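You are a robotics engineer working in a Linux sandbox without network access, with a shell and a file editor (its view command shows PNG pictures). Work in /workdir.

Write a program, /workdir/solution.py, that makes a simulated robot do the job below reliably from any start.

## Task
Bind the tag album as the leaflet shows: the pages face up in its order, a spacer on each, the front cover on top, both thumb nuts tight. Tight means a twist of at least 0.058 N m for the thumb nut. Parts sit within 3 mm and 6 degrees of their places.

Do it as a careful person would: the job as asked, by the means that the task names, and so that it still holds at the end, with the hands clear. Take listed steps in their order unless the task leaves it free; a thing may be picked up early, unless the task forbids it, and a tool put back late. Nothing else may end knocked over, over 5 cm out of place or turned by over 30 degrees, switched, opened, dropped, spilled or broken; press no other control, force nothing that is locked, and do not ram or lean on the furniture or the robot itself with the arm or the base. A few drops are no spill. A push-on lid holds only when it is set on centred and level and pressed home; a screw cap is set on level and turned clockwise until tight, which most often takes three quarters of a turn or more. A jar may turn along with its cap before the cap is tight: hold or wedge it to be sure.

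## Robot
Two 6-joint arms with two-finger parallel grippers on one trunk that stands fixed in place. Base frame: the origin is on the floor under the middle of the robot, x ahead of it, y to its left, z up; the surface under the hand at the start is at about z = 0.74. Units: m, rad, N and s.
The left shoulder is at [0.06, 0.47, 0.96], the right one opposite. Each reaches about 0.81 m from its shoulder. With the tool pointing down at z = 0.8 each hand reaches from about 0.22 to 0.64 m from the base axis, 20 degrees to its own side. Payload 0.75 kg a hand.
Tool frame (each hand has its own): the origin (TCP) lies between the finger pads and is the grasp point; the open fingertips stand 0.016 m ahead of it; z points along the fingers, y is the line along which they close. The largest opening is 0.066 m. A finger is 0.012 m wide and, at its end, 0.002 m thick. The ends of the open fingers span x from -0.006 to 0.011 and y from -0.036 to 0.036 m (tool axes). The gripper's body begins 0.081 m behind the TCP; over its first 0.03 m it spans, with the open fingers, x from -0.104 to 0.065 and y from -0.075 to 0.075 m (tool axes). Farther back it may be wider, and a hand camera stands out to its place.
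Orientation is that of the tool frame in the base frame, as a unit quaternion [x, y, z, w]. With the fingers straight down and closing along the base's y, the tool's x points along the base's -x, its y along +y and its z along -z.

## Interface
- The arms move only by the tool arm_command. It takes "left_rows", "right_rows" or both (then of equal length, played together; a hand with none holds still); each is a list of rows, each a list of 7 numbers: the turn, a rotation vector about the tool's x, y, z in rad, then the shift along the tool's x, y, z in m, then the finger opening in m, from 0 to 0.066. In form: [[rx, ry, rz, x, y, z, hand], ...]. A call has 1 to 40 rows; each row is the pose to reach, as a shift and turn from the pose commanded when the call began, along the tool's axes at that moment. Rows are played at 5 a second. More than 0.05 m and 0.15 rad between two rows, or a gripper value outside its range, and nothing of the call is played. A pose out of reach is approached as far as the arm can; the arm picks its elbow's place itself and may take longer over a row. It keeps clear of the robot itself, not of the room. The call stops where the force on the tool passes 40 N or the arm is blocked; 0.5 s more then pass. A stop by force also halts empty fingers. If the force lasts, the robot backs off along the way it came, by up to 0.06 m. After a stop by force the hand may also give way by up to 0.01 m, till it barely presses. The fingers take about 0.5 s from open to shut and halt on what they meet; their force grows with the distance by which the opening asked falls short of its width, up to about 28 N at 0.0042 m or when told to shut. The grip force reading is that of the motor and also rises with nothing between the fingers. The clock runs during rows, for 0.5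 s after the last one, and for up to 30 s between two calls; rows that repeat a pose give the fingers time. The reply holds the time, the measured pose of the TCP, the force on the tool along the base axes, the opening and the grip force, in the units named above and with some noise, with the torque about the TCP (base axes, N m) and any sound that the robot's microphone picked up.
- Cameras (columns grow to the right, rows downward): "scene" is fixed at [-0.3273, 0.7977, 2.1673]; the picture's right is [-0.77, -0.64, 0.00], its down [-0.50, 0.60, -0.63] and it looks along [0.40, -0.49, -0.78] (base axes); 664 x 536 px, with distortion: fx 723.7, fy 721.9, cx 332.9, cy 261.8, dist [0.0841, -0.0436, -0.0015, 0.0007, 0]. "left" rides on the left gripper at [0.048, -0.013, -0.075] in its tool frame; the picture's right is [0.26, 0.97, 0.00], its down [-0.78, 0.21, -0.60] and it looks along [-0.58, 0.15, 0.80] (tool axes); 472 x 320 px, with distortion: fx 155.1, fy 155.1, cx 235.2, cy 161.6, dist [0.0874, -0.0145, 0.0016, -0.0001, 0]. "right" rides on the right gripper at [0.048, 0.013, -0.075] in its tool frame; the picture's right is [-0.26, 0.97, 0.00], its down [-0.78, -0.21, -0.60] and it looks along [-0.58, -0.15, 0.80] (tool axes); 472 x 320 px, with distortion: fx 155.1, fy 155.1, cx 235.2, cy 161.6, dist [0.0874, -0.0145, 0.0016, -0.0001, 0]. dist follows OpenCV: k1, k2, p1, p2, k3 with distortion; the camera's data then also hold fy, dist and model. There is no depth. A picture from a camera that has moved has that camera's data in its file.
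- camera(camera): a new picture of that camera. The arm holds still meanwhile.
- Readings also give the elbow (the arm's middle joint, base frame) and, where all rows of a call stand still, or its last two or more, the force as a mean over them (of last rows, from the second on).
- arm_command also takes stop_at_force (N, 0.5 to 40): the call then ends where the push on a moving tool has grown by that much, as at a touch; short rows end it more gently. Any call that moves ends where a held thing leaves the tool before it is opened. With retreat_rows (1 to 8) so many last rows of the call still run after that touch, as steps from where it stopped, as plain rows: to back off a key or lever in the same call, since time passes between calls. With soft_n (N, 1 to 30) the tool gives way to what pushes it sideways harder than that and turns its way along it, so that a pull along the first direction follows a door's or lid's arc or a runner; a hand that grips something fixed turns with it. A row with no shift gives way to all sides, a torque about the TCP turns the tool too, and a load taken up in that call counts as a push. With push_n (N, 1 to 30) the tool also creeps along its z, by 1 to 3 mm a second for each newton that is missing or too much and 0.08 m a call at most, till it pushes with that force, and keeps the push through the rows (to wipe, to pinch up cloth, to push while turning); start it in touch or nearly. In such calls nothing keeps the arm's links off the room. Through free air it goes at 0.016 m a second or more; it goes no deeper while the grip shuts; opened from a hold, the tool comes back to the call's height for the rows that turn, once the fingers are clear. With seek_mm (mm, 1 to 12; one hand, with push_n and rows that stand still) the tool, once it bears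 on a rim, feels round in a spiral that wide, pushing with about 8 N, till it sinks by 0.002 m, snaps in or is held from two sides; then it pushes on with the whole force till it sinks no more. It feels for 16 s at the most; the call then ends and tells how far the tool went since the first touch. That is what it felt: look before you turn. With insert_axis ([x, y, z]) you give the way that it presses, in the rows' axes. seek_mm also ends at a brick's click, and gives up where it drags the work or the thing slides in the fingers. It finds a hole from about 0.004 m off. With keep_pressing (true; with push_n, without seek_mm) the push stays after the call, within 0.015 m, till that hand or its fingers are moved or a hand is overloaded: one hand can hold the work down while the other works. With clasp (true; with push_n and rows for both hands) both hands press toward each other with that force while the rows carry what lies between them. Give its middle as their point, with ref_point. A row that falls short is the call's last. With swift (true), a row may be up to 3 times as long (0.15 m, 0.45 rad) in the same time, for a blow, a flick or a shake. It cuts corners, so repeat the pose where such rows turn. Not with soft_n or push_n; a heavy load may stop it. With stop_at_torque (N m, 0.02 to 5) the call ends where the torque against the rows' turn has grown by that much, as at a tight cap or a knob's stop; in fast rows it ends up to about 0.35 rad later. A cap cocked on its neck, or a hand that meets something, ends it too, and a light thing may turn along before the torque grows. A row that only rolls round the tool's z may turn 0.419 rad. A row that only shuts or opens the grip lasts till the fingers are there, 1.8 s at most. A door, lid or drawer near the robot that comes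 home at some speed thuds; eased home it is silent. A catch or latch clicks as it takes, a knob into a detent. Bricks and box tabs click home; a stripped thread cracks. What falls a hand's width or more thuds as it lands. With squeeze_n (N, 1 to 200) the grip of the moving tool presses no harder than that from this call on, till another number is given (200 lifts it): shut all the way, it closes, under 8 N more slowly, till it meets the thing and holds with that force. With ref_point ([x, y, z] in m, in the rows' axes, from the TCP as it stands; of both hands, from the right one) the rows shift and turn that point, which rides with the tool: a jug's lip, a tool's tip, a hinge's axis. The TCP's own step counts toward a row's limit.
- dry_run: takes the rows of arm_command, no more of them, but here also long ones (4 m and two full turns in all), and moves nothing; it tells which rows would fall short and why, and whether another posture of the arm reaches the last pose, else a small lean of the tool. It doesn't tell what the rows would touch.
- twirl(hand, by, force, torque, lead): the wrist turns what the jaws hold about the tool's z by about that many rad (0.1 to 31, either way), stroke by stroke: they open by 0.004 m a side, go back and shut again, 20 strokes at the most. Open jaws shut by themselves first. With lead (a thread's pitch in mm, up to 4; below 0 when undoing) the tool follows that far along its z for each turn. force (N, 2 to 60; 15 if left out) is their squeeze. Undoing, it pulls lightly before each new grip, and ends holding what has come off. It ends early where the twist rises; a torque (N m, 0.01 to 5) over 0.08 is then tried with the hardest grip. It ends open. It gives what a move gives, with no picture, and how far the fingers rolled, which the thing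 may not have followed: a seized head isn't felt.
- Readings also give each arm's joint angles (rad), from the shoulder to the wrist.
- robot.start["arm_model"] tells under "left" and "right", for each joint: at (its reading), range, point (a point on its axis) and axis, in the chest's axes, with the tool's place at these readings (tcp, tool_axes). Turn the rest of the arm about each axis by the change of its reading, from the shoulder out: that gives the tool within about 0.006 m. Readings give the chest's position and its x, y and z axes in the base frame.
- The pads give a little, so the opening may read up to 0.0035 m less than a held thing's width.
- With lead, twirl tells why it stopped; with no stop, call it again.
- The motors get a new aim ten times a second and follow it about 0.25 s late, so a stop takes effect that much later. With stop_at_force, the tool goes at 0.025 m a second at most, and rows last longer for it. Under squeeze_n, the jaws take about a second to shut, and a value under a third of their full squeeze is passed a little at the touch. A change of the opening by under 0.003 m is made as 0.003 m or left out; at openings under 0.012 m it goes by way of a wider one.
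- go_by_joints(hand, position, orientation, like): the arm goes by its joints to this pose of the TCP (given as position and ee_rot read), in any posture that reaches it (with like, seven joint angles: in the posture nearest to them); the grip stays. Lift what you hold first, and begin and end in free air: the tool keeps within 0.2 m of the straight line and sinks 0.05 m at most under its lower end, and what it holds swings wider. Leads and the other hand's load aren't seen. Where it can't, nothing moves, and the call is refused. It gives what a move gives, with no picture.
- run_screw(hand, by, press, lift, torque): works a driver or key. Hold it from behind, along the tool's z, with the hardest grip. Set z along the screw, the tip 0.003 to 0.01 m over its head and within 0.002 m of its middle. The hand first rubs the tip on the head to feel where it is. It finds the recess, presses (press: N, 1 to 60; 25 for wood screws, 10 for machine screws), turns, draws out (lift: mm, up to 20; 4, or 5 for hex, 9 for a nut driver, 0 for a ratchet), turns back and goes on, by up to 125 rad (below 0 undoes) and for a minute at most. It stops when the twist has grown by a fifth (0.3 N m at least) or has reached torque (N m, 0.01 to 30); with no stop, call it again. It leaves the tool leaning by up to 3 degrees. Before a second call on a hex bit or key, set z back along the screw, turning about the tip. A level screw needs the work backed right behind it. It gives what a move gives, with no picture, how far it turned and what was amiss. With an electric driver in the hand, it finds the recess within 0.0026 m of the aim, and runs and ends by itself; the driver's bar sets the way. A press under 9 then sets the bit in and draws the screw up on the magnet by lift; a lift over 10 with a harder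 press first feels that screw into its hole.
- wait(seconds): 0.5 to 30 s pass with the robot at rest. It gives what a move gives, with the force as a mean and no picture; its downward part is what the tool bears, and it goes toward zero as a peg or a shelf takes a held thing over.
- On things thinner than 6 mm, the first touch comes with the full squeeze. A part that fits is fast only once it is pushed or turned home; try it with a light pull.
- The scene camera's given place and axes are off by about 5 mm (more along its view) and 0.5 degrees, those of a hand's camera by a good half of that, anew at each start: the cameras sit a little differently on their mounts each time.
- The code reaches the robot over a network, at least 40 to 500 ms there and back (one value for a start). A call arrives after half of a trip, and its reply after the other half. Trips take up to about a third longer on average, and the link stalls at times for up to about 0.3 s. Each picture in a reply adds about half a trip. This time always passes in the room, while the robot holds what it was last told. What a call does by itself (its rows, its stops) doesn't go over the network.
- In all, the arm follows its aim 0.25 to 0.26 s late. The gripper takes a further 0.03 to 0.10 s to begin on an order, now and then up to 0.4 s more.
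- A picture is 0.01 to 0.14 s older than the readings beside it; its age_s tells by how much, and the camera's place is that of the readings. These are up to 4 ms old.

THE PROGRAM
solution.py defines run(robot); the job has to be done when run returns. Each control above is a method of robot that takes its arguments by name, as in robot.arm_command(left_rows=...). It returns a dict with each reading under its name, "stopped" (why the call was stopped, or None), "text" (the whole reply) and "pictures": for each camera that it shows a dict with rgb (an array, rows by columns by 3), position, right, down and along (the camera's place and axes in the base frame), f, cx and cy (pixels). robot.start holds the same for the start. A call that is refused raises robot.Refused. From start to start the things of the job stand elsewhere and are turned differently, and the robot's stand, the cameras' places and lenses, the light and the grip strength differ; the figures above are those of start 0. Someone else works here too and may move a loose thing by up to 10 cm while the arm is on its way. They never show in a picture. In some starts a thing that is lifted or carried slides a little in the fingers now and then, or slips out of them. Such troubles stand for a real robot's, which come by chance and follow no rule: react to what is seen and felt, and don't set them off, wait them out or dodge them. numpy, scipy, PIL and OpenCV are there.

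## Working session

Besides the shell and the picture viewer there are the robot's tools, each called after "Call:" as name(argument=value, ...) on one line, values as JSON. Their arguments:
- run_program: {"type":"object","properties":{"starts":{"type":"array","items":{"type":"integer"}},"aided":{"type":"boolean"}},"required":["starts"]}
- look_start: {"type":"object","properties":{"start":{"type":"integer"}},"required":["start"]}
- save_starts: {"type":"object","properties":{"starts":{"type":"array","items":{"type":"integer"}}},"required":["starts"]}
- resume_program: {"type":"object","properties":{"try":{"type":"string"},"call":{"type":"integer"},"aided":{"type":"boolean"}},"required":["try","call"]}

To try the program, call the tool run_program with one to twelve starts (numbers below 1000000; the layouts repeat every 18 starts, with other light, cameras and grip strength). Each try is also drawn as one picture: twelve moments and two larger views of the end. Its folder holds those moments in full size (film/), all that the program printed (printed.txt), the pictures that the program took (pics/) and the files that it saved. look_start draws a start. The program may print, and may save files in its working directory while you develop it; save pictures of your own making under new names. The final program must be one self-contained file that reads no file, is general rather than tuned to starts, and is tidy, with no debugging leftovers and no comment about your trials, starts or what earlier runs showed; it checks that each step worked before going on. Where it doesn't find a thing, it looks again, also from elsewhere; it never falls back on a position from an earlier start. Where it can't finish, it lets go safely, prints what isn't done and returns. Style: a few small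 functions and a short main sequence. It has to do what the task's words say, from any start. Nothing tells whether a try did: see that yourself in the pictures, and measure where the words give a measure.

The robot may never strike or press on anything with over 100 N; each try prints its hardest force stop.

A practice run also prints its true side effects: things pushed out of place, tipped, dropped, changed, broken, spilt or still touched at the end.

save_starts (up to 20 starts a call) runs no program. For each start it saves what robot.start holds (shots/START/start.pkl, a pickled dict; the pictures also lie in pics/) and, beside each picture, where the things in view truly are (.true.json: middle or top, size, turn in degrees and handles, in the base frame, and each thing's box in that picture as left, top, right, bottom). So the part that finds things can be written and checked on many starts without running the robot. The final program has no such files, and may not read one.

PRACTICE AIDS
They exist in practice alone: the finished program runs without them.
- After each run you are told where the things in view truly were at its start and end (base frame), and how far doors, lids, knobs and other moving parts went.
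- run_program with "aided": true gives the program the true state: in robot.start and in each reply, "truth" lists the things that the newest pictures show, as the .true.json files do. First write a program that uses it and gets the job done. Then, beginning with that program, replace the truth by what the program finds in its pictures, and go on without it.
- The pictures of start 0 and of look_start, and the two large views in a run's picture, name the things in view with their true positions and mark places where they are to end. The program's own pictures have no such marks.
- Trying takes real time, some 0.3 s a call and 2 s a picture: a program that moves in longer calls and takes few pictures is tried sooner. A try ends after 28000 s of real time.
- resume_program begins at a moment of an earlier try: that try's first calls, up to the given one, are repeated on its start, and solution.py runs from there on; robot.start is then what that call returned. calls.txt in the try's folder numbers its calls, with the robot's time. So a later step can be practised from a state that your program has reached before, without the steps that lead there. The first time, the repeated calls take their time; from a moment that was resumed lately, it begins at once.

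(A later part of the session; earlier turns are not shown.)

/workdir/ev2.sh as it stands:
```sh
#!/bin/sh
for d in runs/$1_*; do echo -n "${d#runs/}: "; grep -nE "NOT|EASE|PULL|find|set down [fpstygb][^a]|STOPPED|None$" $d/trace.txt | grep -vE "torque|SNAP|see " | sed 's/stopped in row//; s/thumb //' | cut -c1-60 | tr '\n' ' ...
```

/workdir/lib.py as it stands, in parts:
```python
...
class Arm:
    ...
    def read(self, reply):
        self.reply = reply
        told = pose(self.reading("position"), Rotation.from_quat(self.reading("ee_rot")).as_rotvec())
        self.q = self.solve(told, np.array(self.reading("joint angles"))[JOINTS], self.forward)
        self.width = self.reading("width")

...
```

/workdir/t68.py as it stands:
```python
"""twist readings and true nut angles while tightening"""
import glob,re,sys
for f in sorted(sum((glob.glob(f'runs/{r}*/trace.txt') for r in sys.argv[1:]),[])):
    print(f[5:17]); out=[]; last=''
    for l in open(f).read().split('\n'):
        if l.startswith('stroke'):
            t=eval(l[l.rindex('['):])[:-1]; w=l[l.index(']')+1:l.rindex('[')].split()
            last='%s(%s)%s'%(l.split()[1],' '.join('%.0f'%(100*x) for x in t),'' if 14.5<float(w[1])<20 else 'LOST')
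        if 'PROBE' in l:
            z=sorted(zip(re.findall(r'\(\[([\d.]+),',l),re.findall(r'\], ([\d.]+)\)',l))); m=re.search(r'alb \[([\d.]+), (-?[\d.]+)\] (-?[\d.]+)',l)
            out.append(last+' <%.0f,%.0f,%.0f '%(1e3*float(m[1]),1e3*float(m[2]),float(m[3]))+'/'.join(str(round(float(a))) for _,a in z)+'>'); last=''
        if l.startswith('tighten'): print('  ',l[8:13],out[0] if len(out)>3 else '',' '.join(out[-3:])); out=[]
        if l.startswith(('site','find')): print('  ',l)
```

Call:
run_program(starts=[426,427,428,429,430,431,434,437,439,443], aided=true)

```text
start 426: the program ran to its end; ended at 2209 s after 1563 calls; force stops 0; side effects: none; picture: runs/057_start426/film.png
truly, at the start (base frame, m): back cover middle [0.403, 0.025, 0.767], turned -22.0 degrees; album page middle [0.541, 0.34, 0.76], turned -95.0 degrees; spine spacer middle [0.331, 0.228, 0.758], turned -95.0 degrees; album page middle [0.344, -0.274, 0.76], turned -93.0 degrees; spine spacer middle [0.431, 0.219, 0.758], turned -95.0 degrees; album page middle [0.342, 0.357, 0.76], turned -95.0 degrees; spine spacer middle [0.53, 0.211, 0.758], turned -95.0 degrees; album page middle [0.443, -0.28, 0.76], turned -93.0 degrees; spine spacer middle [0.352, -0.144, 0.758], turned -93.0 degrees; album page middle [0.442, 0.349, 0.76], turned -95.0 degrees; spine spacer middle [0.451, -0.15, 0.758], turned -93.0 degrees; front cover middle [0.543, -0.286, 0.757], turned -93.0 degrees; thumb nut middle [0.526, -0.16, 0.755], turned 87.0 degrees; thumb nut middle [0.593, -0.144, 0.755], turned -90.0 degrees; cover board middle [0.446, -0.245, 0.748], turned -93.0 degrees; page board middle [0.439, 0.314, 0.748], turned -95.0 degrees
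truly, at the end (base frame, m): back cover middle [0.322, 0.042, 0.767], turned 71.0 degrees; album page middle [0.322, 0.042, 0.746], turned 71.0 degrees; spine spacer middle [0.303, -0.012, 0.748], turned -109.0 degrees; album page middle [0.321, 0.043, 0.754], turned 72.0 degrees; spine spacer middle [0.303, -0.012, 0.755], turned -108.0 degrees; album page middle [0.321, 0.042, 0.761], turned 72.0 degrees; spine spacer middle [0.303, -0.012, 0.763], turned -108.0 degrees; album page middle [0.321, 0.042, 0.769], turned 72.0 degrees; spine spacer middle [0.303, -0.012, 0.777], turned 71.0 degrees; album page middle [0.321, 0.042, 0.776], turned 71.0 degrees; spine spacer middle [0.303, -0.012, 0.77], turned 71.0 degrees; front cover middle [0.322, 0.042, 0.781], turned 71.0 degrees; thumb nut middle [0.32, -0.018, 0.79], turned 29.0 degrees; thumb nut middle [0.287, -0.007, 0.79], turned 105.0 degrees; page board middle [0.439, 0.314, 0.748], turned -95.0 degrees; cover board middle [0.445, -0.248, 0.748], turned -94.0 degrees
DONE
cpu 74

start 427: the program ran to its end; ended at 2136 s after 1535 calls; force stops 0; side effects: none; picture: runs/057_start427/film.png
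truly, at the start (base frame, m): back cover middle [0.488, -0.025, 0.767], turned 173.0 degrees; album page middle [0.526, 0.291, 0.76], turned -91.0 degrees; spine spacer middle [0.323, 0.166, 0.758], turned -91.0 degrees; album page middle [0.325, -0.33, 0.76], turned -90.0 degrees; spine spacer middle [0.423, 0.163, 0.758], turned -91.0 degrees; album page middle [0.326, 0.296, 0.76], turned -91.0 degrees; spine spacer middle [0.523, 0.161, 0.758], turned -91.0 degrees; album page middle [0.425, -0.33, 0.76], turned -90.0 degrees; spine spacer middle [0.325, -0.2, 0.758], turned -90.0 degrees; album page middle [0.426, 0.293, 0.76], turned -91.0 degrees; spine spacer middle [0.425, -0.2, 0.758], turned -90.0 degrees; front cover middle [0.525, -0.33, 0.757], turned -90.0 degrees; thumb nut middle [0.516, -0.191, 0.755], turned 89.0 degrees; thumb nut middle [0.552, -0.205, 0.755], turned 90.0 degrees; cover board middle [0.425, -0.295, 0.748], turned -90.0 degrees; page board middle [0.425, 0.258, 0.748], turned -91.0 degrees
truly, at the end (base frame, m): back cover middle [0.315, 0.039, 0.767], turned 70.0 degrees; album page middle [0.315, 0.039, 0.746], turned 70.0 degrees; album page middle [0.314, 0.04, 0.754], turned 71.0 degrees; album page middle [0.314, 0.039, 0.761], turned 71.0 degrees; album page middle [0.314, 0.04, 0.769], turned 70.0 degrees; album page middle [0.315, 0.039, 0.776], turned 69.0 degrees; front cover middle [0.315, 0.039, 0.781], turned 69.0 degrees; thumb nut middle [0.279, -0.008, 0.79], turned -153.0 degrees; thumb nut middle [0.311, -0.02, 0.79], turned 80.0 degrees; cover board middle [0.425, -0.295, 0.748], turned -90.0 degrees; page board middle [0.425, 0.258, 0.748], turned -91.0 degrees; tea towel middle [0.626, 0.517, 0.761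], its own corners [[0.507, 0.588, 0.747], [0.507, 0.432, 0.759], [0.743, 0.446, 0.747], [0.743, 0.587, 0.747]], 32% lying open; linen tray middle [0.625, 0.515, 0.76], turned -90.0 degrees
DONE
cpu 72

start 428: the program ran to its end; ended at 2060 s after 1521 calls; force stops 0; side effects: none; picture: runs/057_start428/film.png
truly, at the start (base frame, m): back cover middle [0.486, 0.064, 0.767], turned -108.0 degrees; album page middle [0.528, 0.343, 0.76], turned -87.0 degrees; spine spacer middle [0.336, 0.202, 0.758], turned -87.0 degrees; album page middle [0.345, -0.283, 0.76], turned -84.0 degrees; spine spacer middle [0.436, 0.208, 0.758], turned -87.0 degrees; album page middle [0.329, 0.332, 0.76], turned -87.0 degrees; spine spacer middle [0.536, 0.214, 0.758], turned -87.0 degrees; album page middle [0.445, -0.273, 0.76], turned -84.0 degrees; spine spacer middle [0.332, -0.154, 0.758], turned -84.0 degrees; album page middle [0.429, 0.338, 0.76], turned -87.0 degrees; spine spacer middle [0.431, -0.143, 0.758], turned -84.0 degrees; front cover middle [0.544, -0.262, 0.757], turned -84.0 degrees; thumb nut middle [0.527, -0.15, 0.755], turned -73.0 degrees; thumb nut middle [0.558, -0.135, 0.755], turned 96.0 degrees; page board middle [0.431, 0.303, 0.748], turned -87.0 degrees; cover board middle [0.441, -0.238, 0.748], turned -84.0 degrees
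truly, at the end (base frame, m): back cover middle [0.319, 0.039, 0.767], turned 70.0 degrees; album page middle [0.319, 0.04, 0.746], turned 70.0 degrees; album page middle [0.317, 0.04, 0.754], turned 72.0 degrees; album page middle [0.318, 0.04, 0.761], turned 71.0 degrees; album page middle [0.318, 0.04, 0.769], turned 71.0 degrees; album page middle [0.319, 0.04, 0.776], turned 70.0 degrees; front cover middle [0.319, 0.04, 0.781], turned 70.0 degrees; thumb nut middle [0.316, -0.02, 0.79], turned 162.0 degrees; thumb nut middle [0.284, -0.008, 0.79], turned 103.0 degrees; page board middle [0.431, 0.303, 0.748], turned -87.0 degrees; cover board middle [0.441, -0.238, 0.748], turned -84.0 degrees; tea towel middle [0.626, 0.567, 0.761], its own corners [[0.507, 0.638, 0.747], [0.507, 0.482, 0.759], [0.743, 0.496, 0.747], [0.743, 0.637, 0.747]], 32% lying open; linen tray middle [0.625, 0.565, 0.76], turned -90.0 degrees
DONE
cpu 71

start 429: the program ran to its end; ended at 2482 s after 1512 calls; force stops 0; side effects: none; picture: runs/057_start429/film.png
truly, at the start (base frame, m): back cover middle [0.533, -0.037, 0.767], turned 54.0 degrees; album page middle [0.598, 0.273, 0.76], turned -99.0 degrees; spine spacer middle [0.38, 0.175, 0.758], turned -99.0 degrees; album page middle [0.375, -0.33, 0.76], turned -90.0 degrees; spine spacer middle [0.479, 0.16, 0.758], turned -99.0 degrees; album page middle [0.4, 0.303, 0.76], turned -99.0 degrees; spine spacer middle [0.578, 0.144, 0.758], turned -99.0 degrees; album page middle [0.475, -0.33, 0.76], turned -90.0 degrees; spine spacer middle [0.375, -0.2, 0.758], turned -90.0 degrees; album page middle [0.499, 0.288, 0.76], turned -99.0 degrees; spine spacer middle [0.475, -0.2, 0.758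], turned -90.0 degrees; front cover middle [0.575, -0.33, 0.757], turned -90.0 degrees; thumb nut middle [0.55, -0.205, 0.755], turned 90.0 degrees; thumb nut middle [0.602, -0.205, 0.755], turned 90.0 degrees; page board middle [0.493, 0.254, 0.748], turned -99.0 degrees; cover board middle [0.475, -0.295, 0.748], turned -90.0 degrees
truly, at the end (base frame, m): back cover middle [0.368, 0.042, 0.767], turned 76.0 degrees; album page middle [0.369, 0.042, 0.746], turned 76.0 degrees; album page middle [0.368, 0.043, 0.754], turned 76.0 degrees; album page middle [0.368, 0.042, 0.761], turned 76.0 degrees; album page middle [0.367, 0.043, 0.769], turned 77.0 degrees; album page middle [0.368, 0.042, 0.776], turned 75.0 degrees; front cover middle [0.368, 0.043, 0.782], turned 75.0 degrees; thumb nut middle [0.338, -0.009, 0.79], turned 157.0 degrees; thumb nut middle [0.371, -0.017, 0.79], turned 136.0 degrees; cover board middle [0.475, -0.295, 0.748], turned -90.0 degrees; page board middle [0.493, 0.254, 0.748], turned -99.0 degrees; tea towel middle [0.676, 0.517, 0.761], its own corners [[0.557, 0.588, 0.747], [0.557, 0.432, 0.759], [0.793, 0.446, 0.747], [0.793, 0.587, 0.747]], 32% lying open; linen tray middle [0.675, 0.515, 0.76], turned -90.0 degrees
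DONE
cpu 73

start 430: the program ran to its end; ended at 2106 s after 1649 calls; force stops 0; side effects: none; picture: runs/057_start430/film.png
truly, at the start (base frame, m): back cover middle [0.504, 0.061, 0.767], turned 65.0 degrees; album page middle [0.574, 0.337, 0.76], turned -87.0 degrees; spine spacer middle [0.381, 0.196, 0.758], turned -87.0 degrees; album page middle [0.388, -0.274, 0.76], turned -93.0 degrees; spine spacer middle [0.481, 0.202, 0.758], turned -87.0 degrees; album page middle [0.374, 0.326, 0.76], turned -87.0 degrees; spine spacer middle [0.581, 0.208, 0.758], turned -87.0 degrees; album page middle [0.488, -0.279, 0.76], turned -93.0 degrees; spine spacer middle [0.395, -0.144, 0.758], turned -93.0 degrees; album page middle [0.474, 0.332, 0.76], turned -87.0 degrees; spine spacer middle [0.495, -0.15, 0.758], turned -93.0 degrees; front cover middle [0.588, -0.284, 0.757], turned -93.0 degrees; thumb nut middle [0.559, -0.147, 0.755], turned -122.0 degrees; thumb nut middle [0.602, -0.167, 0.755], turned -33.0 degrees; page board middle [0.476, 0.297, 0.748], turned -87.0 degrees; cover board middle [0.49, -0.244, 0.748], turned -93.0 degrees
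truly, at the end (base frame, m): album page middle [0.366, 0.031, 0.746], turned 63.0 degrees; album page middle [0.366, 0.031, 0.754], turned 63.0 degrees; album page middle [0.366, 0.031, 0.761], turned 64.0 degrees; album page middle [0.366, 0.03, 0.769], turned 63.0 degrees; album page middle [0.366, 0.03, 0.776], turned 62.0 degrees; front cover middle [0.366, 0.031, 0.781], turned 62.0 degrees; thumb nut middle [0.355, -0.027, 0.79], turned 116.0 degrees; thumb nut middle [0.325, -0.012, 0.79], turned 120.0 degrees; page board middle [0.476, 0.297, 0.748], turned -87.0 degrees; cover board middle [0.49, -0.244, 0.748], turned -93.0 degrees; tea towel middle [0.676, 0.567, 0.761], its own corners [[0.557, 0.638, 0.747], [0.557, 0.482, 0.759], [0.793, 0.496, 0.747], [0.793, 0.637, 0.747]], 32% lying open; linen tray middle [0.675, 0.565, 0.76], turned -90.0 degrees
DONE
cpu 77

start 431: the program ran to its end; ended at 2296 s after 1432 calls; force stops 0; side effects: none; picture: runs/057_start431/film.png
truly, at the start (base frame, m): back cover middle [0.444, 0.0, 0.767], turned 96.0 degrees; album page middle [0.511, 0.362, 0.76], turned -77.0 degrees; spine spacer middle [0.347, 0.189, 0.758], turned -77.0 degrees; album page middle [0.34, -0.281, 0.76], turned -85.0 degrees; spine spacer middle [0.444, 0.212, 0.758], turned -77.0 degrees; album page middle [0.317, 0.316, 0.76], turned -77.0 degrees; spine spacer middle [0.541, 0.236, 0.758], turned -77.0 degrees; album page middle [0.439, -0.272, 0.76], turned -85.0 degrees; spine spacer middle [0.328, -0.152, 0.758], turned -85.0 degrees; album page middle [0.414, 0.339, 0.76], turned -77.0 degrees; spine spacer middle [0.428, -0.143, 0.758], turned -85.0 degrees; front cover middle [0.539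, -0.263, 0.757], turned -85.0 degrees; thumb nut middle [0.503, -0.141, 0.755], turned 95.0 degrees; thumb nut middle [0.545, -0.156, 0.755], turned 1.0 degrees; cover board middle [0.436, -0.238, 0.748], turned -85.0 degrees; page board middle [0.422, 0.305, 0.748], turned -77.0 degrees
truly, at the end (base frame, m): album page middle [0.312, 0.045, 0.754], turned 79.0 degrees; album page middle [0.313, 0.044, 0.761], turned 79.0 degrees; album page middle [0.313, 0.044, 0.769], turned 78.0 degrees; album page middle [0.313, 0.044, 0.776], turned 78.0 degrees; front cover middle [0.313, 0.044, 0.781], turned 77.0 degrees; thumb nut middle [0.285, -0.007, 0.79], turned 4.0 degrees; thumb nut middle [0.318, -0.015, 0.79], turned 37.0 degrees; page board middle [0.422, 0.305, 0.748], turned -77.0 degrees; cover board middle [0.436, -0.238, 0.748], turned -85.0 degrees; tea towel middle [0.626, 0.567, 0.761], its own corners [[0.507, 0.638, 0.747], [0.507, 0.482, 0.759], [0.743, 0.496, 0.747], [0.743, 0.637, 0.747]], 32% lying open; linen tray middle [0.625, 0.565, 0.76], turned -90.0 degrees
DONE
cpu 67

start 434: the program ran to its end; ended at 2138 s after 1548 calls; force stops 0; side effects: none; picture: runs/057_start434/film.png
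truly, at the start (base frame, m): back cover middle [0.443, 0.029, 0.767], turned -83.0 degrees; album page middle [0.545, 0.314, 0.76], turned -103.0 degrees; spine spacer middle [0.32, 0.233, 0.758], turned -103.0 degrees; album page middle [0.325, -0.28, 0.76], turned -90.0 degrees; spine spacer middle [0.418, 0.21, 0.758], turned -103.0 degrees; album page middle [0.35, 0.36, 0.76], turned -103.0 degrees; spine spacer middle [0.515, 0.188, 0.758], turned -103.0 degrees; album page middle [0.425, -0.28, 0.76], turned -90.0 degrees; spine spacer middle [0.325, -0.15, 0.758], turned -90.0 degrees; album page middle [0.447, 0.337, 0.76], turned -103.0 degrees; spine spacer middle [0.425, -0.15, 0.758], turned -90.0 degrees; front cover middle [0.525, -0.28, 0.757], turned -90.0 degrees; thumb nut middle [0.517, -0.141, 0.755], turned -164.0 degrees; thumb nut middle [0.552, -0.155, 0.755], turned 90.0 degrees; page board middle [0.439, 0.303, 0.748], turned -103.0 degrees; cover board middle [0.425, -0.245, 0.748], turned -90.0 degrees
truly, at the end (base frame, m): back cover middle [0.307, 0.034, 0.767], turned 81.0 degrees; album page middle [0.307, 0.033, 0.746], turned 82.0 degrees; album page middle [0.307, 0.034, 0.754], turned 82.0 degrees; album page middle [0.306, 0.034, 0.761], turned 82.0 degrees; album page middle [0.305, 0.034, 0.769], turned 82.0 degrees; album page middle [0.306, 0.034, 0.776], turned 82.0 degrees; front cover middle [0.307, 0.034, 0.781], turned 81.0 degrees; thumb nut middle [0.282, -0.02, 0.79], turned -140.0 degrees; thumb nut middle [0.315, -0.025, 0.79], turned 127.0 degrees; page board middle [0.439, 0.303, 0.748], turned -103.0 degrees; cover board middle [0.425, -0.245, 0.748], turned -90.0 degrees; tea towel middle [0.625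, 0.567, 0.761], its own corners [[0.507, 0.638, 0.747], [0.507, 0.482, 0.759], [0.743, 0.496, 0.747], [0.742, 0.637, 0.747]], 32% lying open; linen tray middle [0.625, 0.565, 0.76], turned -90.0 degrees
DONE
cpu 74

start 437: the program ran to its end; ended at 2549 s after 1769 calls; force stops 0; side effects: none; picture: runs/057_start437/film.png
truly, at the start (base frame, m): back cover middle [0.51, -0.022, 0.767], turned 19.0 degrees; album page middle [0.61, 0.304, 0.76], turned -91.0 degrees; spine spacer middle [0.407, 0.178, 0.758], turned -91.0 degrees; album page middle [0.375, -0.33, 0.76], turned -90.0 degrees; spine spacer middle [0.507, 0.176, 0.758], turned -91.0 degrees; album page middle [0.41, 0.308, 0.76], turned -91.0 degrees; spine spacer middle [0.607, 0.174, 0.758], turned -91.0 degrees; album page middle [0.475, -0.33, 0.76], turned -90.0 degrees; spine spacer middle [0.375, -0.2, 0.758], turned -90.0 degrees; album page middle [0.51, 0.306, 0.76], turned -91.0 degrees; spine spacer middle [0.475, -0.2, 0.758], turned -90.0 degrees; front cover middle [0.575, -0.33, 0.757], turned -90.0 degrees; thumb nut middle [0.55, -0.205, 0.755], turned 90.0 degrees; thumb nut middle [0.602, -0.205, 0.755], turned 90.0 degrees; page board middle [0.509, 0.271, 0.748], turned -91.0 degrees; cover board middle [0.475, -0.295, 0.748], turned -90.0 degrees
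truly, at the end (base frame, m): back cover middle [0.371, 0.047, 0.767], turned 73.0 degrees; album page middle [0.369, 0.048, 0.746], turned 75.0 degrees; album page middle [0.37, 0.048, 0.754], turned 76.0 degrees; album page middle [0.369, 0.048, 0.776], turned 74.0 degrees; front cover middle [0.37, 0.048, 0.781], turned 74.0 degrees; thumb nut middle [0.371, -0.012, 0.79], turned -76.0 degrees; thumb nut middle [0.338, -0.003, 0.79], turned 85.0 degrees; cover board middle [0.475, -0.295, 0.748], turned -90.0 degrees; page board middle [0.509, 0.271, 0.748], turned -91.0 degrees; tea towel middle [0.676, 0.517, 0.761], its own corners [[0.557, 0.588, 0.747], [0.557, 0.432, 0.759], [0.793, 0.446, 0.747], [0.793, 0.587, 0.747]], 32% lying open; linen tray middle [0.675, 0.515, 0.76], turned -90.0 degrees
DONE
cpu 108

start 439: the program ran to its end; ended at 2420 s after 1674 calls; force stops 0; side effects: none; picture: runs/057_start439/film.png
truly, at the start (base frame, m): back cover middle [0.452, 0.043, 0.767], turned -121.0 degrees; album page middle [0.531, 0.348, 0.76], turned -78.0 degrees; spine spacer middle [0.361, 0.18, 0.758], turned -78.0 degrees; album page middle [0.326, -0.269, 0.76], turned -93.0 degrees; spine spacer middle [0.459, 0.2, 0.758], turned -78.0 degrees; album page middle [0.335, 0.307, 0.76], turned -78.0 degrees; spine spacer middle [0.557, 0.22, 0.758], turned -78.0 degrees; album page middle [0.426, -0.273, 0.76], turned -93.0 degrees; spine spacer middle [0.332, -0.139, 0.758], turned -93.0 degrees; album page middle [0.433, 0.328, 0.76], turned -78.0 degrees; spine spacer middle [0.432, -0.143, 0.758], turned -93.0 degrees; front cover middle [0.526, -0.278, 0.757], turned -93.0 degrees; thumb nut middle [0.522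, -0.151, 0.755], turned 151.0 degrees; thumb nut middle [0.558, -0.154, 0.755], turned 87.0 degrees; cover board middle [0.427, -0.238, 0.748], turned -93.0 degrees; page board middle [0.44, 0.293, 0.748], turned -78.0 degrees
truly, at the end (base frame, m): back cover middle [0.312, 0.045, 0.767], turned 62.0 degrees; album page middle [0.312, 0.044, 0.746], turned 62.0 degrees; spine spacer middle [0.285, -0.006, 0.748], turned -118.0 degrees; album page middle [0.312, 0.045, 0.754], turned 63.0 degrees; spine spacer middle [0.285, -0.006, 0.755], turned -117.0 degrees; album page middle [0.311, 0.045, 0.761], turned 63.0 degrees; spine spacer middle [0.285, -0.006, 0.77], turned -117.0 degrees; album page middle [0.31, 0.045, 0.769], turned 63.0 degrees; spine spacer middle [0.285, -0.006, 0.777], turned -117.0 degrees; album page middle [0.311, 0.045, 0.776], turned 63.0 degrees; front cover middle [0.312, 0.045, 0.781], turned 62.0 degrees; thumb nut middle [0.3, -0.014, 0.79], turned 97.0 degrees; thumb nut middle [0.27, 0.002, 0.79], turned -72.0 degrees; page board middle [0.44, 0.293, 0.748], turned -78.0 degrees; cover board middle [0.427, -0.238, 0.748], turned -93.0 degrees; tea towel middle [0.625, 0.567, 0.761], its own corners [[0.507, 0.638, 0.747], [0.507, 0.482, 0.759], [0.743, 0.496, 0.747], [0.742, 0.637, 0.747]], 32% lying open
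DONE
cpu 73

start 443: the program ran to its end; ended at 2892 s after 1714 calls; force stops 0; side effects: none; picture: runs/057_start443/film.png
truly, at the start (base frame, m): back cover middle [0.383, 0.011, 0.767], turned -100.0 degrees; album page middle [0.491, 0.297, 0.76], turned -87.0 degrees; spine spacer middle [0.297, 0.158, 0.758], turned -87.0 degrees; album page middle [0.28, -0.321, 0.76], turned -90.0 degrees; spine spacer middle [0.397, 0.162, 0.758], turned -87.0 degrees; album page middle [0.291, 0.287, 0.76], turned -87.0 degrees; spine spacer middle [0.497, 0.167, 0.758], turned -87.0 degrees; album page middle [0.38, -0.321, 0.76], turned -90.0 degrees; spine spacer middle [0.281, -0.191, 0.758], turned -90.0 degrees; album page middle [0.391, 0.292, 0.76], turned -87.0 degrees; spine spacer middle [0.381, -0.191, 0.758], turned -90.0 degrees; front cover middle [0.48, -0.322, 0.757], turned -90.0 degrees; thumb nut middle [0.456, -0.197, 0.755], turned 90.0 degrees; thumb nut middle [0.511, -0.187, 0.755], turned -141.0 degrees; cover board middle [0.381, -0.286, 0.748], turned -90.0 degrees; page board middle [0.392, 0.257, 0.748], turned -87.0 degrees
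truly, at the end (base frame, m): back cover middle [0.342, 0.039, 0.767], turned 82.0 degrees; album page middle [0.34, 0.039, 0.746], turned 84.0 degrees; spine spacer middle [0.334, -0.017, 0.748], turned -96.0 degrees; album page middle [0.34, 0.039, 0.754], turned 84.0 degrees; spine spacer middle [0.334, -0.017, 0.755], turned -96.0 degrees; album page middle [0.34, 0.04, 0.761], turned 85.0 degrees; spine spacer middle [0.333, -0.017, 0.77], turned -96.0 degrees; album page middle [0.339, 0.04, 0.769], turned 85.0 degrees; spine spacer middle [0.333, -0.017, 0.777], turned -97.0 degrees; album page middle [0.341, 0.039, 0.776], turned 84.0 degrees; spine spacer middle [0.334, -0.017, 0.763], turned 85.0 degrees; front cover middle [0.341, 0.039, 0.781], turned 83.0 degrees; thumb nut middle [0.351, -0.019, 0.79], turned 38.0 degrees; thumb nut middle [0.317, -0.015, 0.79], turned 43.0 degrees; cover board middle [0.381, -0.286, 0.748], turned -90.0 degrees; page board middle [0.392, 0.259, 0.748], turned -88.0 degrees
DONE
cpu 77
```

```bash
cd /workdir; ./ev2.sh 057 | cut -c1-170; python3 t68.py 057 | sed -E 's/\(([-0-9]+ )+(([-0-9]+ ){3}[-0-9]+)\)/(..\2)/g' | cut -c1-200
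```

```text
057_start426: 438:EASE BACK|537:EASE BACK|697:set down nut True|849:tighten -0.02 None|
057_start427: 296:EASE BACK|384:PULL OUT|400:PULL OUT|478:EASE BACK|718:find nut True 0.93|
057_start428: 392:PULL OUT|705:set down nut True|
057_start429: 114:PULL OUT|324:EASE BACK|467:EASE BACK|479:EASE BACK|522:set down spacer True|637:set down nut True|
057_start430: 358:EASE BACK|586:set down nut True|731:set down nut True|
057_start431: 477:EASE BACK|
057_start434: 21:STOPPED 47  8 (left hand): the held thing left the tool; |22:find back cover True 1.0|68:STOPPED 93  7 (left hand): the held thing left the tool; |70:fin
057_start437: 151:STOPPED 174  3 (right hand): the held thing left the too|153:NOT THREADED yellow page|154:set down yellow page False|155:find pink page True 0.69|156:fi
057_start439: 123:EASE BACK|696:set down nut True|
057_start443: 489:PULL OUT|565:find nut True 0.94|873:STOPPED 1498  1 (right hand): the held thing left the to|876:tighten 0.02 None|933:tighten -0.02 None|
057_start426
   site [0.31, -0.02, 0.74, 0.0, 0.0, 1.5]
   -0.02  <317,35,84 77> 92(..-2 -1 -1 -0) <318,33,84 341> 2292(..13 9 5 10) <319,37,81 345> 2340(..16 13 8 14) <318,38,80 317>
   0.02   <318,39,80 272/317> 2253(..5 13 3 3) <321,39,77 206/317> 2340(..9 6 6 6) <321,39,76 122/318> 2434(..9 13 12 11) <322,39,76 34/318>
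   -0.02  
   -0.02   <321,39,77 34/317> 32(..16 22 21 14) <322,40,73 34/318>
   0.02    <321,40,73 34/318> 16(20 17 17 14) <322,42,71 34/318>
057_start427
   site [0.3, -0.02, 0.74, 0.0, 0.0, 1.5]
   -0.02   <305,37,87 81> 92(..-0 1 2 7) <306,40,88 348> 2257(..17 13 18 12) <310,40,82 16>
   find thumb nut True 0.93
   0.02   <310,41,81 57/17> 2388(..11 12 6 8) <313,41,78 242/17> 2480(..8 6 16 5) <313,41,77 163/17> 2514(..9 15 18 17) <313,41,76 137/17>
   -0.02   <313,41,76 137/17> 16(12 12 14 12) <312,42,74 137/11>
   0.02    <312,42,74 137/11> 39(..16 10 20 26) <315,39,70 137/10>
057_start428
   site [0.31, -0.02, 0.74, 0.0, 0.0, 1.5]
   -0.02  <315,34,85 284> 92(..-2 2 3 1) <314,33,87 196> 2363(..11 13 8 3) <319,35,81 122> 2395(..12 8 10 15) <319,35,80 92>
   0.02   <319,37,80 95/92> 87(..5 2 5 6) <320,38,78 11/92> 266(..9 7 1 7) <321,38,78 207/92> 2264(..18 15 18 15) <320,37,76 33/92>
   -0.02   <320,37,76 34/93> 34(..16 10 13 15) <319,40,73 33/92>
   0.02    <319,40,73 33/92> 16(14 18 10 16) <319,39,70 33/92>
057_start429
   site [0.36, -0.02, 0.74, 0.0, 0.0, 1.5]
   -0.02  <364,37,85 91> 92(..4 5 5 1) <364,37,85 359> 2189(..9 8 11 11) <364,39,84 73> 2205(12 14 22 17) <365,38,84 62>
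   0.02    <365,40,85 113/61> 92(..1 -3 4 -1) <366,43,85 21/61> 2218(..12 12 19 10) <365,41,82 84/62>
   -0.02   <365,41,82 85/63> 16(11 16 15 17) <366,43,78 84/60>
   0.02    <366,43,78 84/60> 16(15 9 10 13) <368,42,76 81/60>
057_start430
   site [0.35, -0.03, 0.74, 0.0, 0.0, 1.5]
   -0.02   <365,26,85 238> 92(..7 5 4 5) <365,24,86 151> 2299(14 8 13 17) <368,28,81 153>
   0.02   <367,31,81 330/153> 92(..2 -4 -1 -2) <365,33,84 241/153> 2285(..1 6 3 5) <369,30,78 249/153> 2496(..9 26 19 16) <369,30,76 55/154>
   -0.02  <368,30,77 54/153> 92(..1 10 8 9) <370,27,73 56/93> 176(..12 10 9 6) <370,36,69 58/55> 202(..10 18 12 14) <367,29,68 58/55>
   0.02    <367,29,69 57/54> 16(10 14 17 20) <367,29,66 58/54>
   -0.02   <367,29,66 58/54> 25(..18 15 16 17) <366,31,62 58/54>
057_start431
   site [0.3, -0.02, 0.74, 0.0, 0.0, 1.5]
   -0.02   <314,36,84 7> 92(..2 5 5 5) <314,36,85 275> 2184(..17 9 14 15) <314,40,85 352>
   0.02    <314,43,85 98/352> 96(..5 10 9 5) <317,45,82 7/352> 2365(..9 11 15 17) <317,43,80 287/352>
   -0.02   <317,43,80 287/353> 34(..14 19 15 10) <316,43,78 288/321>
   0.02    <316,43,79 287/320> 16(17 24 23 21) <315,44,77 287/320>
057_start434
   site [0.3, -0.02, 0.74, 0.0, 0.0, 1.5]
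   find back cover True 1.0
   find pink page True 0.9
   -0.02  <305,30,88 291> 92(..4 1 -2 4) <305,28,88 201> 2276(..15 10 3 8) <306,33,86 201> 2450(..18 17 17 18) <306,31,86 45>
   0.02    <307,33,86 204/45> 92(..2 2 0 7) <307,32,86 112/45> 2225(..15 8 15 9) <307,32,83 138/46>
   -0.02   <307,32,83 138/46> 25(..13 11 15 10) <307,34,81 138/46>
   0.02    <307,34,81 139/46> 16(13 15 12 10) <307,34,81 139/46>
057_start437
   site [0.36, -0.02, 0.74, 0.0, 0.0, 1.5]
   find pink page True 0.69
   find yellow page False 0.27
   find yellow page False 0.29
   find yellow page False 0.28
   find yellow page False 0.09
   find yellow page False 0.27
   find yellow page False 0.11
   find yellow page False 0.23
   find yellow page True 0.84
   find blue page True 0.7
   find purple page True 0.99
   find spacer True 0.57
   -0.02   <365,38,88 102> 92(..0 1 4 1) <366,41,88 12> 2205(..8 12 9 14) <367,40,88 81>
   0.02   <367,41,87 77/81> 87(..9 3 1 0) <366,42,86 350/82> 2163(..7 11 12 11) <366,42,87 60/81> 2180(10 17 14 16) <366,42,86 52/82>
   -0.02  <365,42,86 52/82> 181(..9 8 9 4) <368,46,82 52/299> 273(..10 4 9 3) <368,46,82 52/213> 289(14 19 12 12) <369,45,82 52/210>
   0.02    <368,45,82 52/211> 60(..10 13 10 16) <370,45,80 15/211>
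   -0.02   <370,45,80 15/211> 16(14 17 17 15) <370,47,75 14/210>
   0.02    <370,47,75 14/210> 16(9 21 17 16) <371,47,73 12/211>
057_start439
   site [0.31, -0.02, 0.74, 0.0, 0.0, 1.5]
   -0.02   <310,34,85 159> 92(..3 -0 3 3) <310,35,85 67> 2216(..12 12 17 20) <310,36,84 129>
   0.02    <310,38,84 97/129> 92(..3 -2 3 2) <311,39,82 9/129> 2475(..14 16 9 6) <311,37,79 225/129>
   -0.02   <311,38,79 225/130> 53(..16 13 8 12) <312,38,76 225/82>
   0.02    <312,38,77 225/81> 32(..8 7 16 20) <311,37,76 225/81>
   -0.02   <310,38,76 225/82> 80(..14 10 17 8) <312,43,70 226/41>
   0.02    <312,43,71 225/40> 41(..17 16 17 15) <311,44,67 226/41>
   -0.02   <311,44,67 226/41> 41(..8 13 9 17) <312,45,62 226/35>
057_start443
   site [0.3, -0.02, 0.74, 0.0, 0.0, 1.5]
   find thumb nut True 0.94
   -0.02   <313,30,83 81> 85(..0 0 4 5) <313,30,83 356> 2212(..9 16 15 18) <314,33,79 59>
   0.02   <314,35,80 223/59> 92(..5 3 6 2) <316,28,80 122/59> 2285(..10 10 10 7) <317,34,77 112/59> 2345(..11 20 8 9) <317,34,76 61/60>
   -0.02   <317,34,77 60/59> 92(..16 7 6 -1) <319,35,73 62/344> 128(..15 17 19 16) <319,36,72 62/318>
   0.02    <319,36,72 62/318> 46(..6 8 6 -5)LOST <334,30,88 47/318>
   0.02    <334,30,89 46/317> 85(..5 9 12 4) <337,29,84 351/318> 119(..14 14 8 15) <336,29,84 322/318>
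   -0.02   <336,29,84 322/318> 18(6 3)LOST <338,39,88 322/316>
   -0.02   <338,39,88 322/316> 34(..14 19 18 17) <339,40,85 322/316>
   0.02    <339,40,85 322/316> 32(..21 14 17 9) <342,39,82 321/316>
```

```bash
cd /workdir; cat > t74.py <<'E'
import glob,re,sys,numpy as np
for f in sorted(sum((glob.glob(f'runs/{r}*/trace.txt') for r in sys.argv[1:]),[])):
    allr=[]; slip=[]; plat=[]; prev=None; rounds=0; g=[]; t=None
    for l in open(f).read().split('\n'):
        if l.startswith('grip'): g.append(float(l.split()[-1]))
        if l.startswith('stroke'): t=eval(l[l.rindex('['):])[:-1]; allr+=t
        if 'PROBE' in l:
            z=[float(a) for _,a in sorted(zip(re.findall(r'\(\[([\d.]+),',l),re.findall(r'\], ([\d.]+)\)',l)))]
            if t and prev and len(z)==len(prev)==2 and rounds>=2:
                d=max(abs((a-b+180)%360-180) for a,b in zip(z,prev))
                if d<=3: slip+=t[-4:]
                if d>70: plat+=t
            prev=z; t=None
        if l.startswith('tighten') and 'None' not in l: rounds+=1
    b=np.median(allr)
    print(f[5:17],'grip %.0f base %.3f slip net %.3f (%d) plateau net %s'%(np.median(g),b,np.mean(slip)-b if slip else 0,len(slip),plat and '%.3f sd %.3f (%d)'%(np.mean(plat)-b,np.std(plat),len(plat))))
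E
python3 t74.py 057; grep -n "" runs/057_start437/trace.txt | grep -E "find|STOPPED|NOT|plan|SNAP|set down" | cut -c1-75 | sed -n '6,60p' | tr '\n' '|'; grep -n "" runs/057_start426/trace.txt | sed -n '843,850p' | cut -c1-100;  grep -n "" runs/057_start427/trace.txt | sed -n '705,719p' | cut -c1-100
```

```text
057_start426 grip 24 base 0.020 slip net 0.156 (8) plateau net []
057_start427 grip 23 base 0.030 slip net 0.150 (4) plateau net []
057_start428 grip 23 base 0.020 slip net 0.120 (8) plateau net []
057_start429 grip 23 base 0.020 slip net 0.113 (8) plateau net []
057_start430 grip 24 base 0.040 slip net 0.111 (12) plateau net []
057_start431 grip 23 base 0.030 slip net 0.182 (4) plateau net []
057_start434 grip 24 base 0.030 slip net 0.094 (8) plateau net []
057_start437 grip 24 base 0.020 slip net 0.133 (12) plateau net 0.054 sd 0.024 (34)
057_start439 grip 23 base 0.030 slip net 0.115 (8) plateau net []
057_start443 grip 23 base 0.030 slip net 0.108 (10) plateau net 0.047 sd 0.045 (19)
87:SNAP 0 log 110 clock None|89:plan spacer right 0.06 [0.0, 0.3, 0.0] False|134:SNAP 1 log 156 clock None|136:plan yellow page right 0.06 [0.0, 0.0, 0.0] False|151:STOPPED 174 stopped in row 3 (right hand): the held thing left the tool|153:NOT THREADED yellow page|154:set down yellow page False|155:find pink page True 0.69|156:find yellow page False 0.27|157:find yellow page False 0.29|158:find yellow page False 0.28|159:find yellow page False 0.09|160:find yellow page False 0.27|161:find yellow page False 0.11|162:find yellow page False 0.23|163:find yellow page True 0.84|164:plan yellow page right 0.06 [0.0, 0.0, 0.0] False|208:SNAP 2 log 243 clock None|210:plan spacer left 0.06 [0.0, 0.3, 0.0] False|256:SNAP 3 log 289 clock None|258:plan green page left 0.06 [0.0, 0.0, 0.0]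 False|301:SNAP 4 log 333 clock None|303:plan spacer left 0.06 [0.0, 0.3, 0.0] False|357:SNAP 5 log 383 clock None|359:plan blue page right 0.06 [0.0, 0.0, 0.0] False|401:SNAP 6 log 425 clock None|403:plan spacer right 0.06 [0.0, 0.3, 0.0] False|460:SNAP 7 log 475 clock None|462:plan purple page left 0.06 [0.0, 0.0, 0.0] False|477:STOPPED 494 stopped in row 16 (left hand): the held thing left the tool|479:NOT THREADED purple page|480:set down purple page False|481:find blue page True 0.7|482:find purple page True 0.99|483:plan purple page left 0.06 [0.0, 0.0, 0.0] False|527:SNAP 8 log 544 clock None|529:plan spacer left 0.02 [-0.24, -0.24, -1.56] [0.45, 0.1, 0.74, 0.0, 0.0,|551:set down spacer True|552:plan spacer left 0.06 [0.0, 0.15, 0.0] False|556:find spacer True 0.57|557:plan spacer left 0.06 [0.0, 0.15, 0.0] False|622:SNAP 9 log 637 clock None|624:plan front cover right 0.06 [0.0, 0.0, 0.0] False|667:SNAP 10 log 680 clock None|669:plan thumb nut right 0.02 [0.0, 0.0, 0.0] False|791:SNAP 12 log 1078 clock 1666.4|793:plan thumb nut right 0.02 [0.0, -0.15, 0.0] [0.42, -0.1, 0.75, 0.0, 0.0|813:set down thumb nut True|814:plan thumb nut right 0.02 [0.0, 0.0, 0.0] False|940:SNAP 13 log 1514 clock 2182.2|843:   glide [0.1, 0.6, 6.9, -5.4]
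844:   glide [0.2, 1.3, 6.1, -1.0]
845:   glide [-0.49, -0.54, 2.1, 1.63]
846:   glide [-0.07, -0.35, 0.84, -0.17]
847:   glide [-0.07, -0.25, -0.75, -0.2]
848:  see top [0.5, 0.7] 0.74 [5.8, 0.3, 0.5, -0.9, 0.4, -2.9]
849:tighten -0.02 None
850:  see top [0.5, 0.74] 0.91 [-5.8, -0.2, 0.1, 0.4, 7.1, 1.2]
705:stroke 2010 [0.12, -0.03, -0.3] 16.3 16.3 [0.05, 0.01, 0.03, 0.02, 0.07, -0.01, 0.0, 0.04, 0.04,
706:grip 229 0.02 22.4
707:stroke 2104 [-0.38, 0.95, -1.15] 16.7 16.3 [-0.05, 0.07, 0.03, 0.02, -0.03, -0.02, 0.02, 0.01, 0
708:grip 240 0.02 23.1
709:stroke 2196 [0.04, 0.03, -0.67] 16.7 16.3 [0.01, 0.0, -0.03, 0.04, 0.03, 0.05, 0.01, 0.04, 0.08,
710:grip 250 0.02 22.9
711:stroke 2257 [0.1, 0.89, -0.36] 16.3 16.7 [0.09, 0.08, 0.12, 0.07, 0.06, 0.07, 0.1, 0.01, 0.17, 0
712:   PROBE 0 alb [0.31, 0.04] 82.0 [([0.318, -0.019, 0.79], 16.0)]
713:tighten -0.02 39.4
714:SNAP 12 log 984 clock 1456.1
715:   TRUTH [(' cover', [0.31, 0.04, 0.767], 82.0, 0), ('m page', [0.31, 0.039, 0.746], 82.0, 0), (
716:plan thumb nut right 0.02 [0.0, 0.0, 0.0] False
717:  see thumb nut [1.0, 0.0] None None
718:find thumb nut True 0.93
719:plan thumb nut right 0.02 [0.0, 0.0, 0.0] False
```

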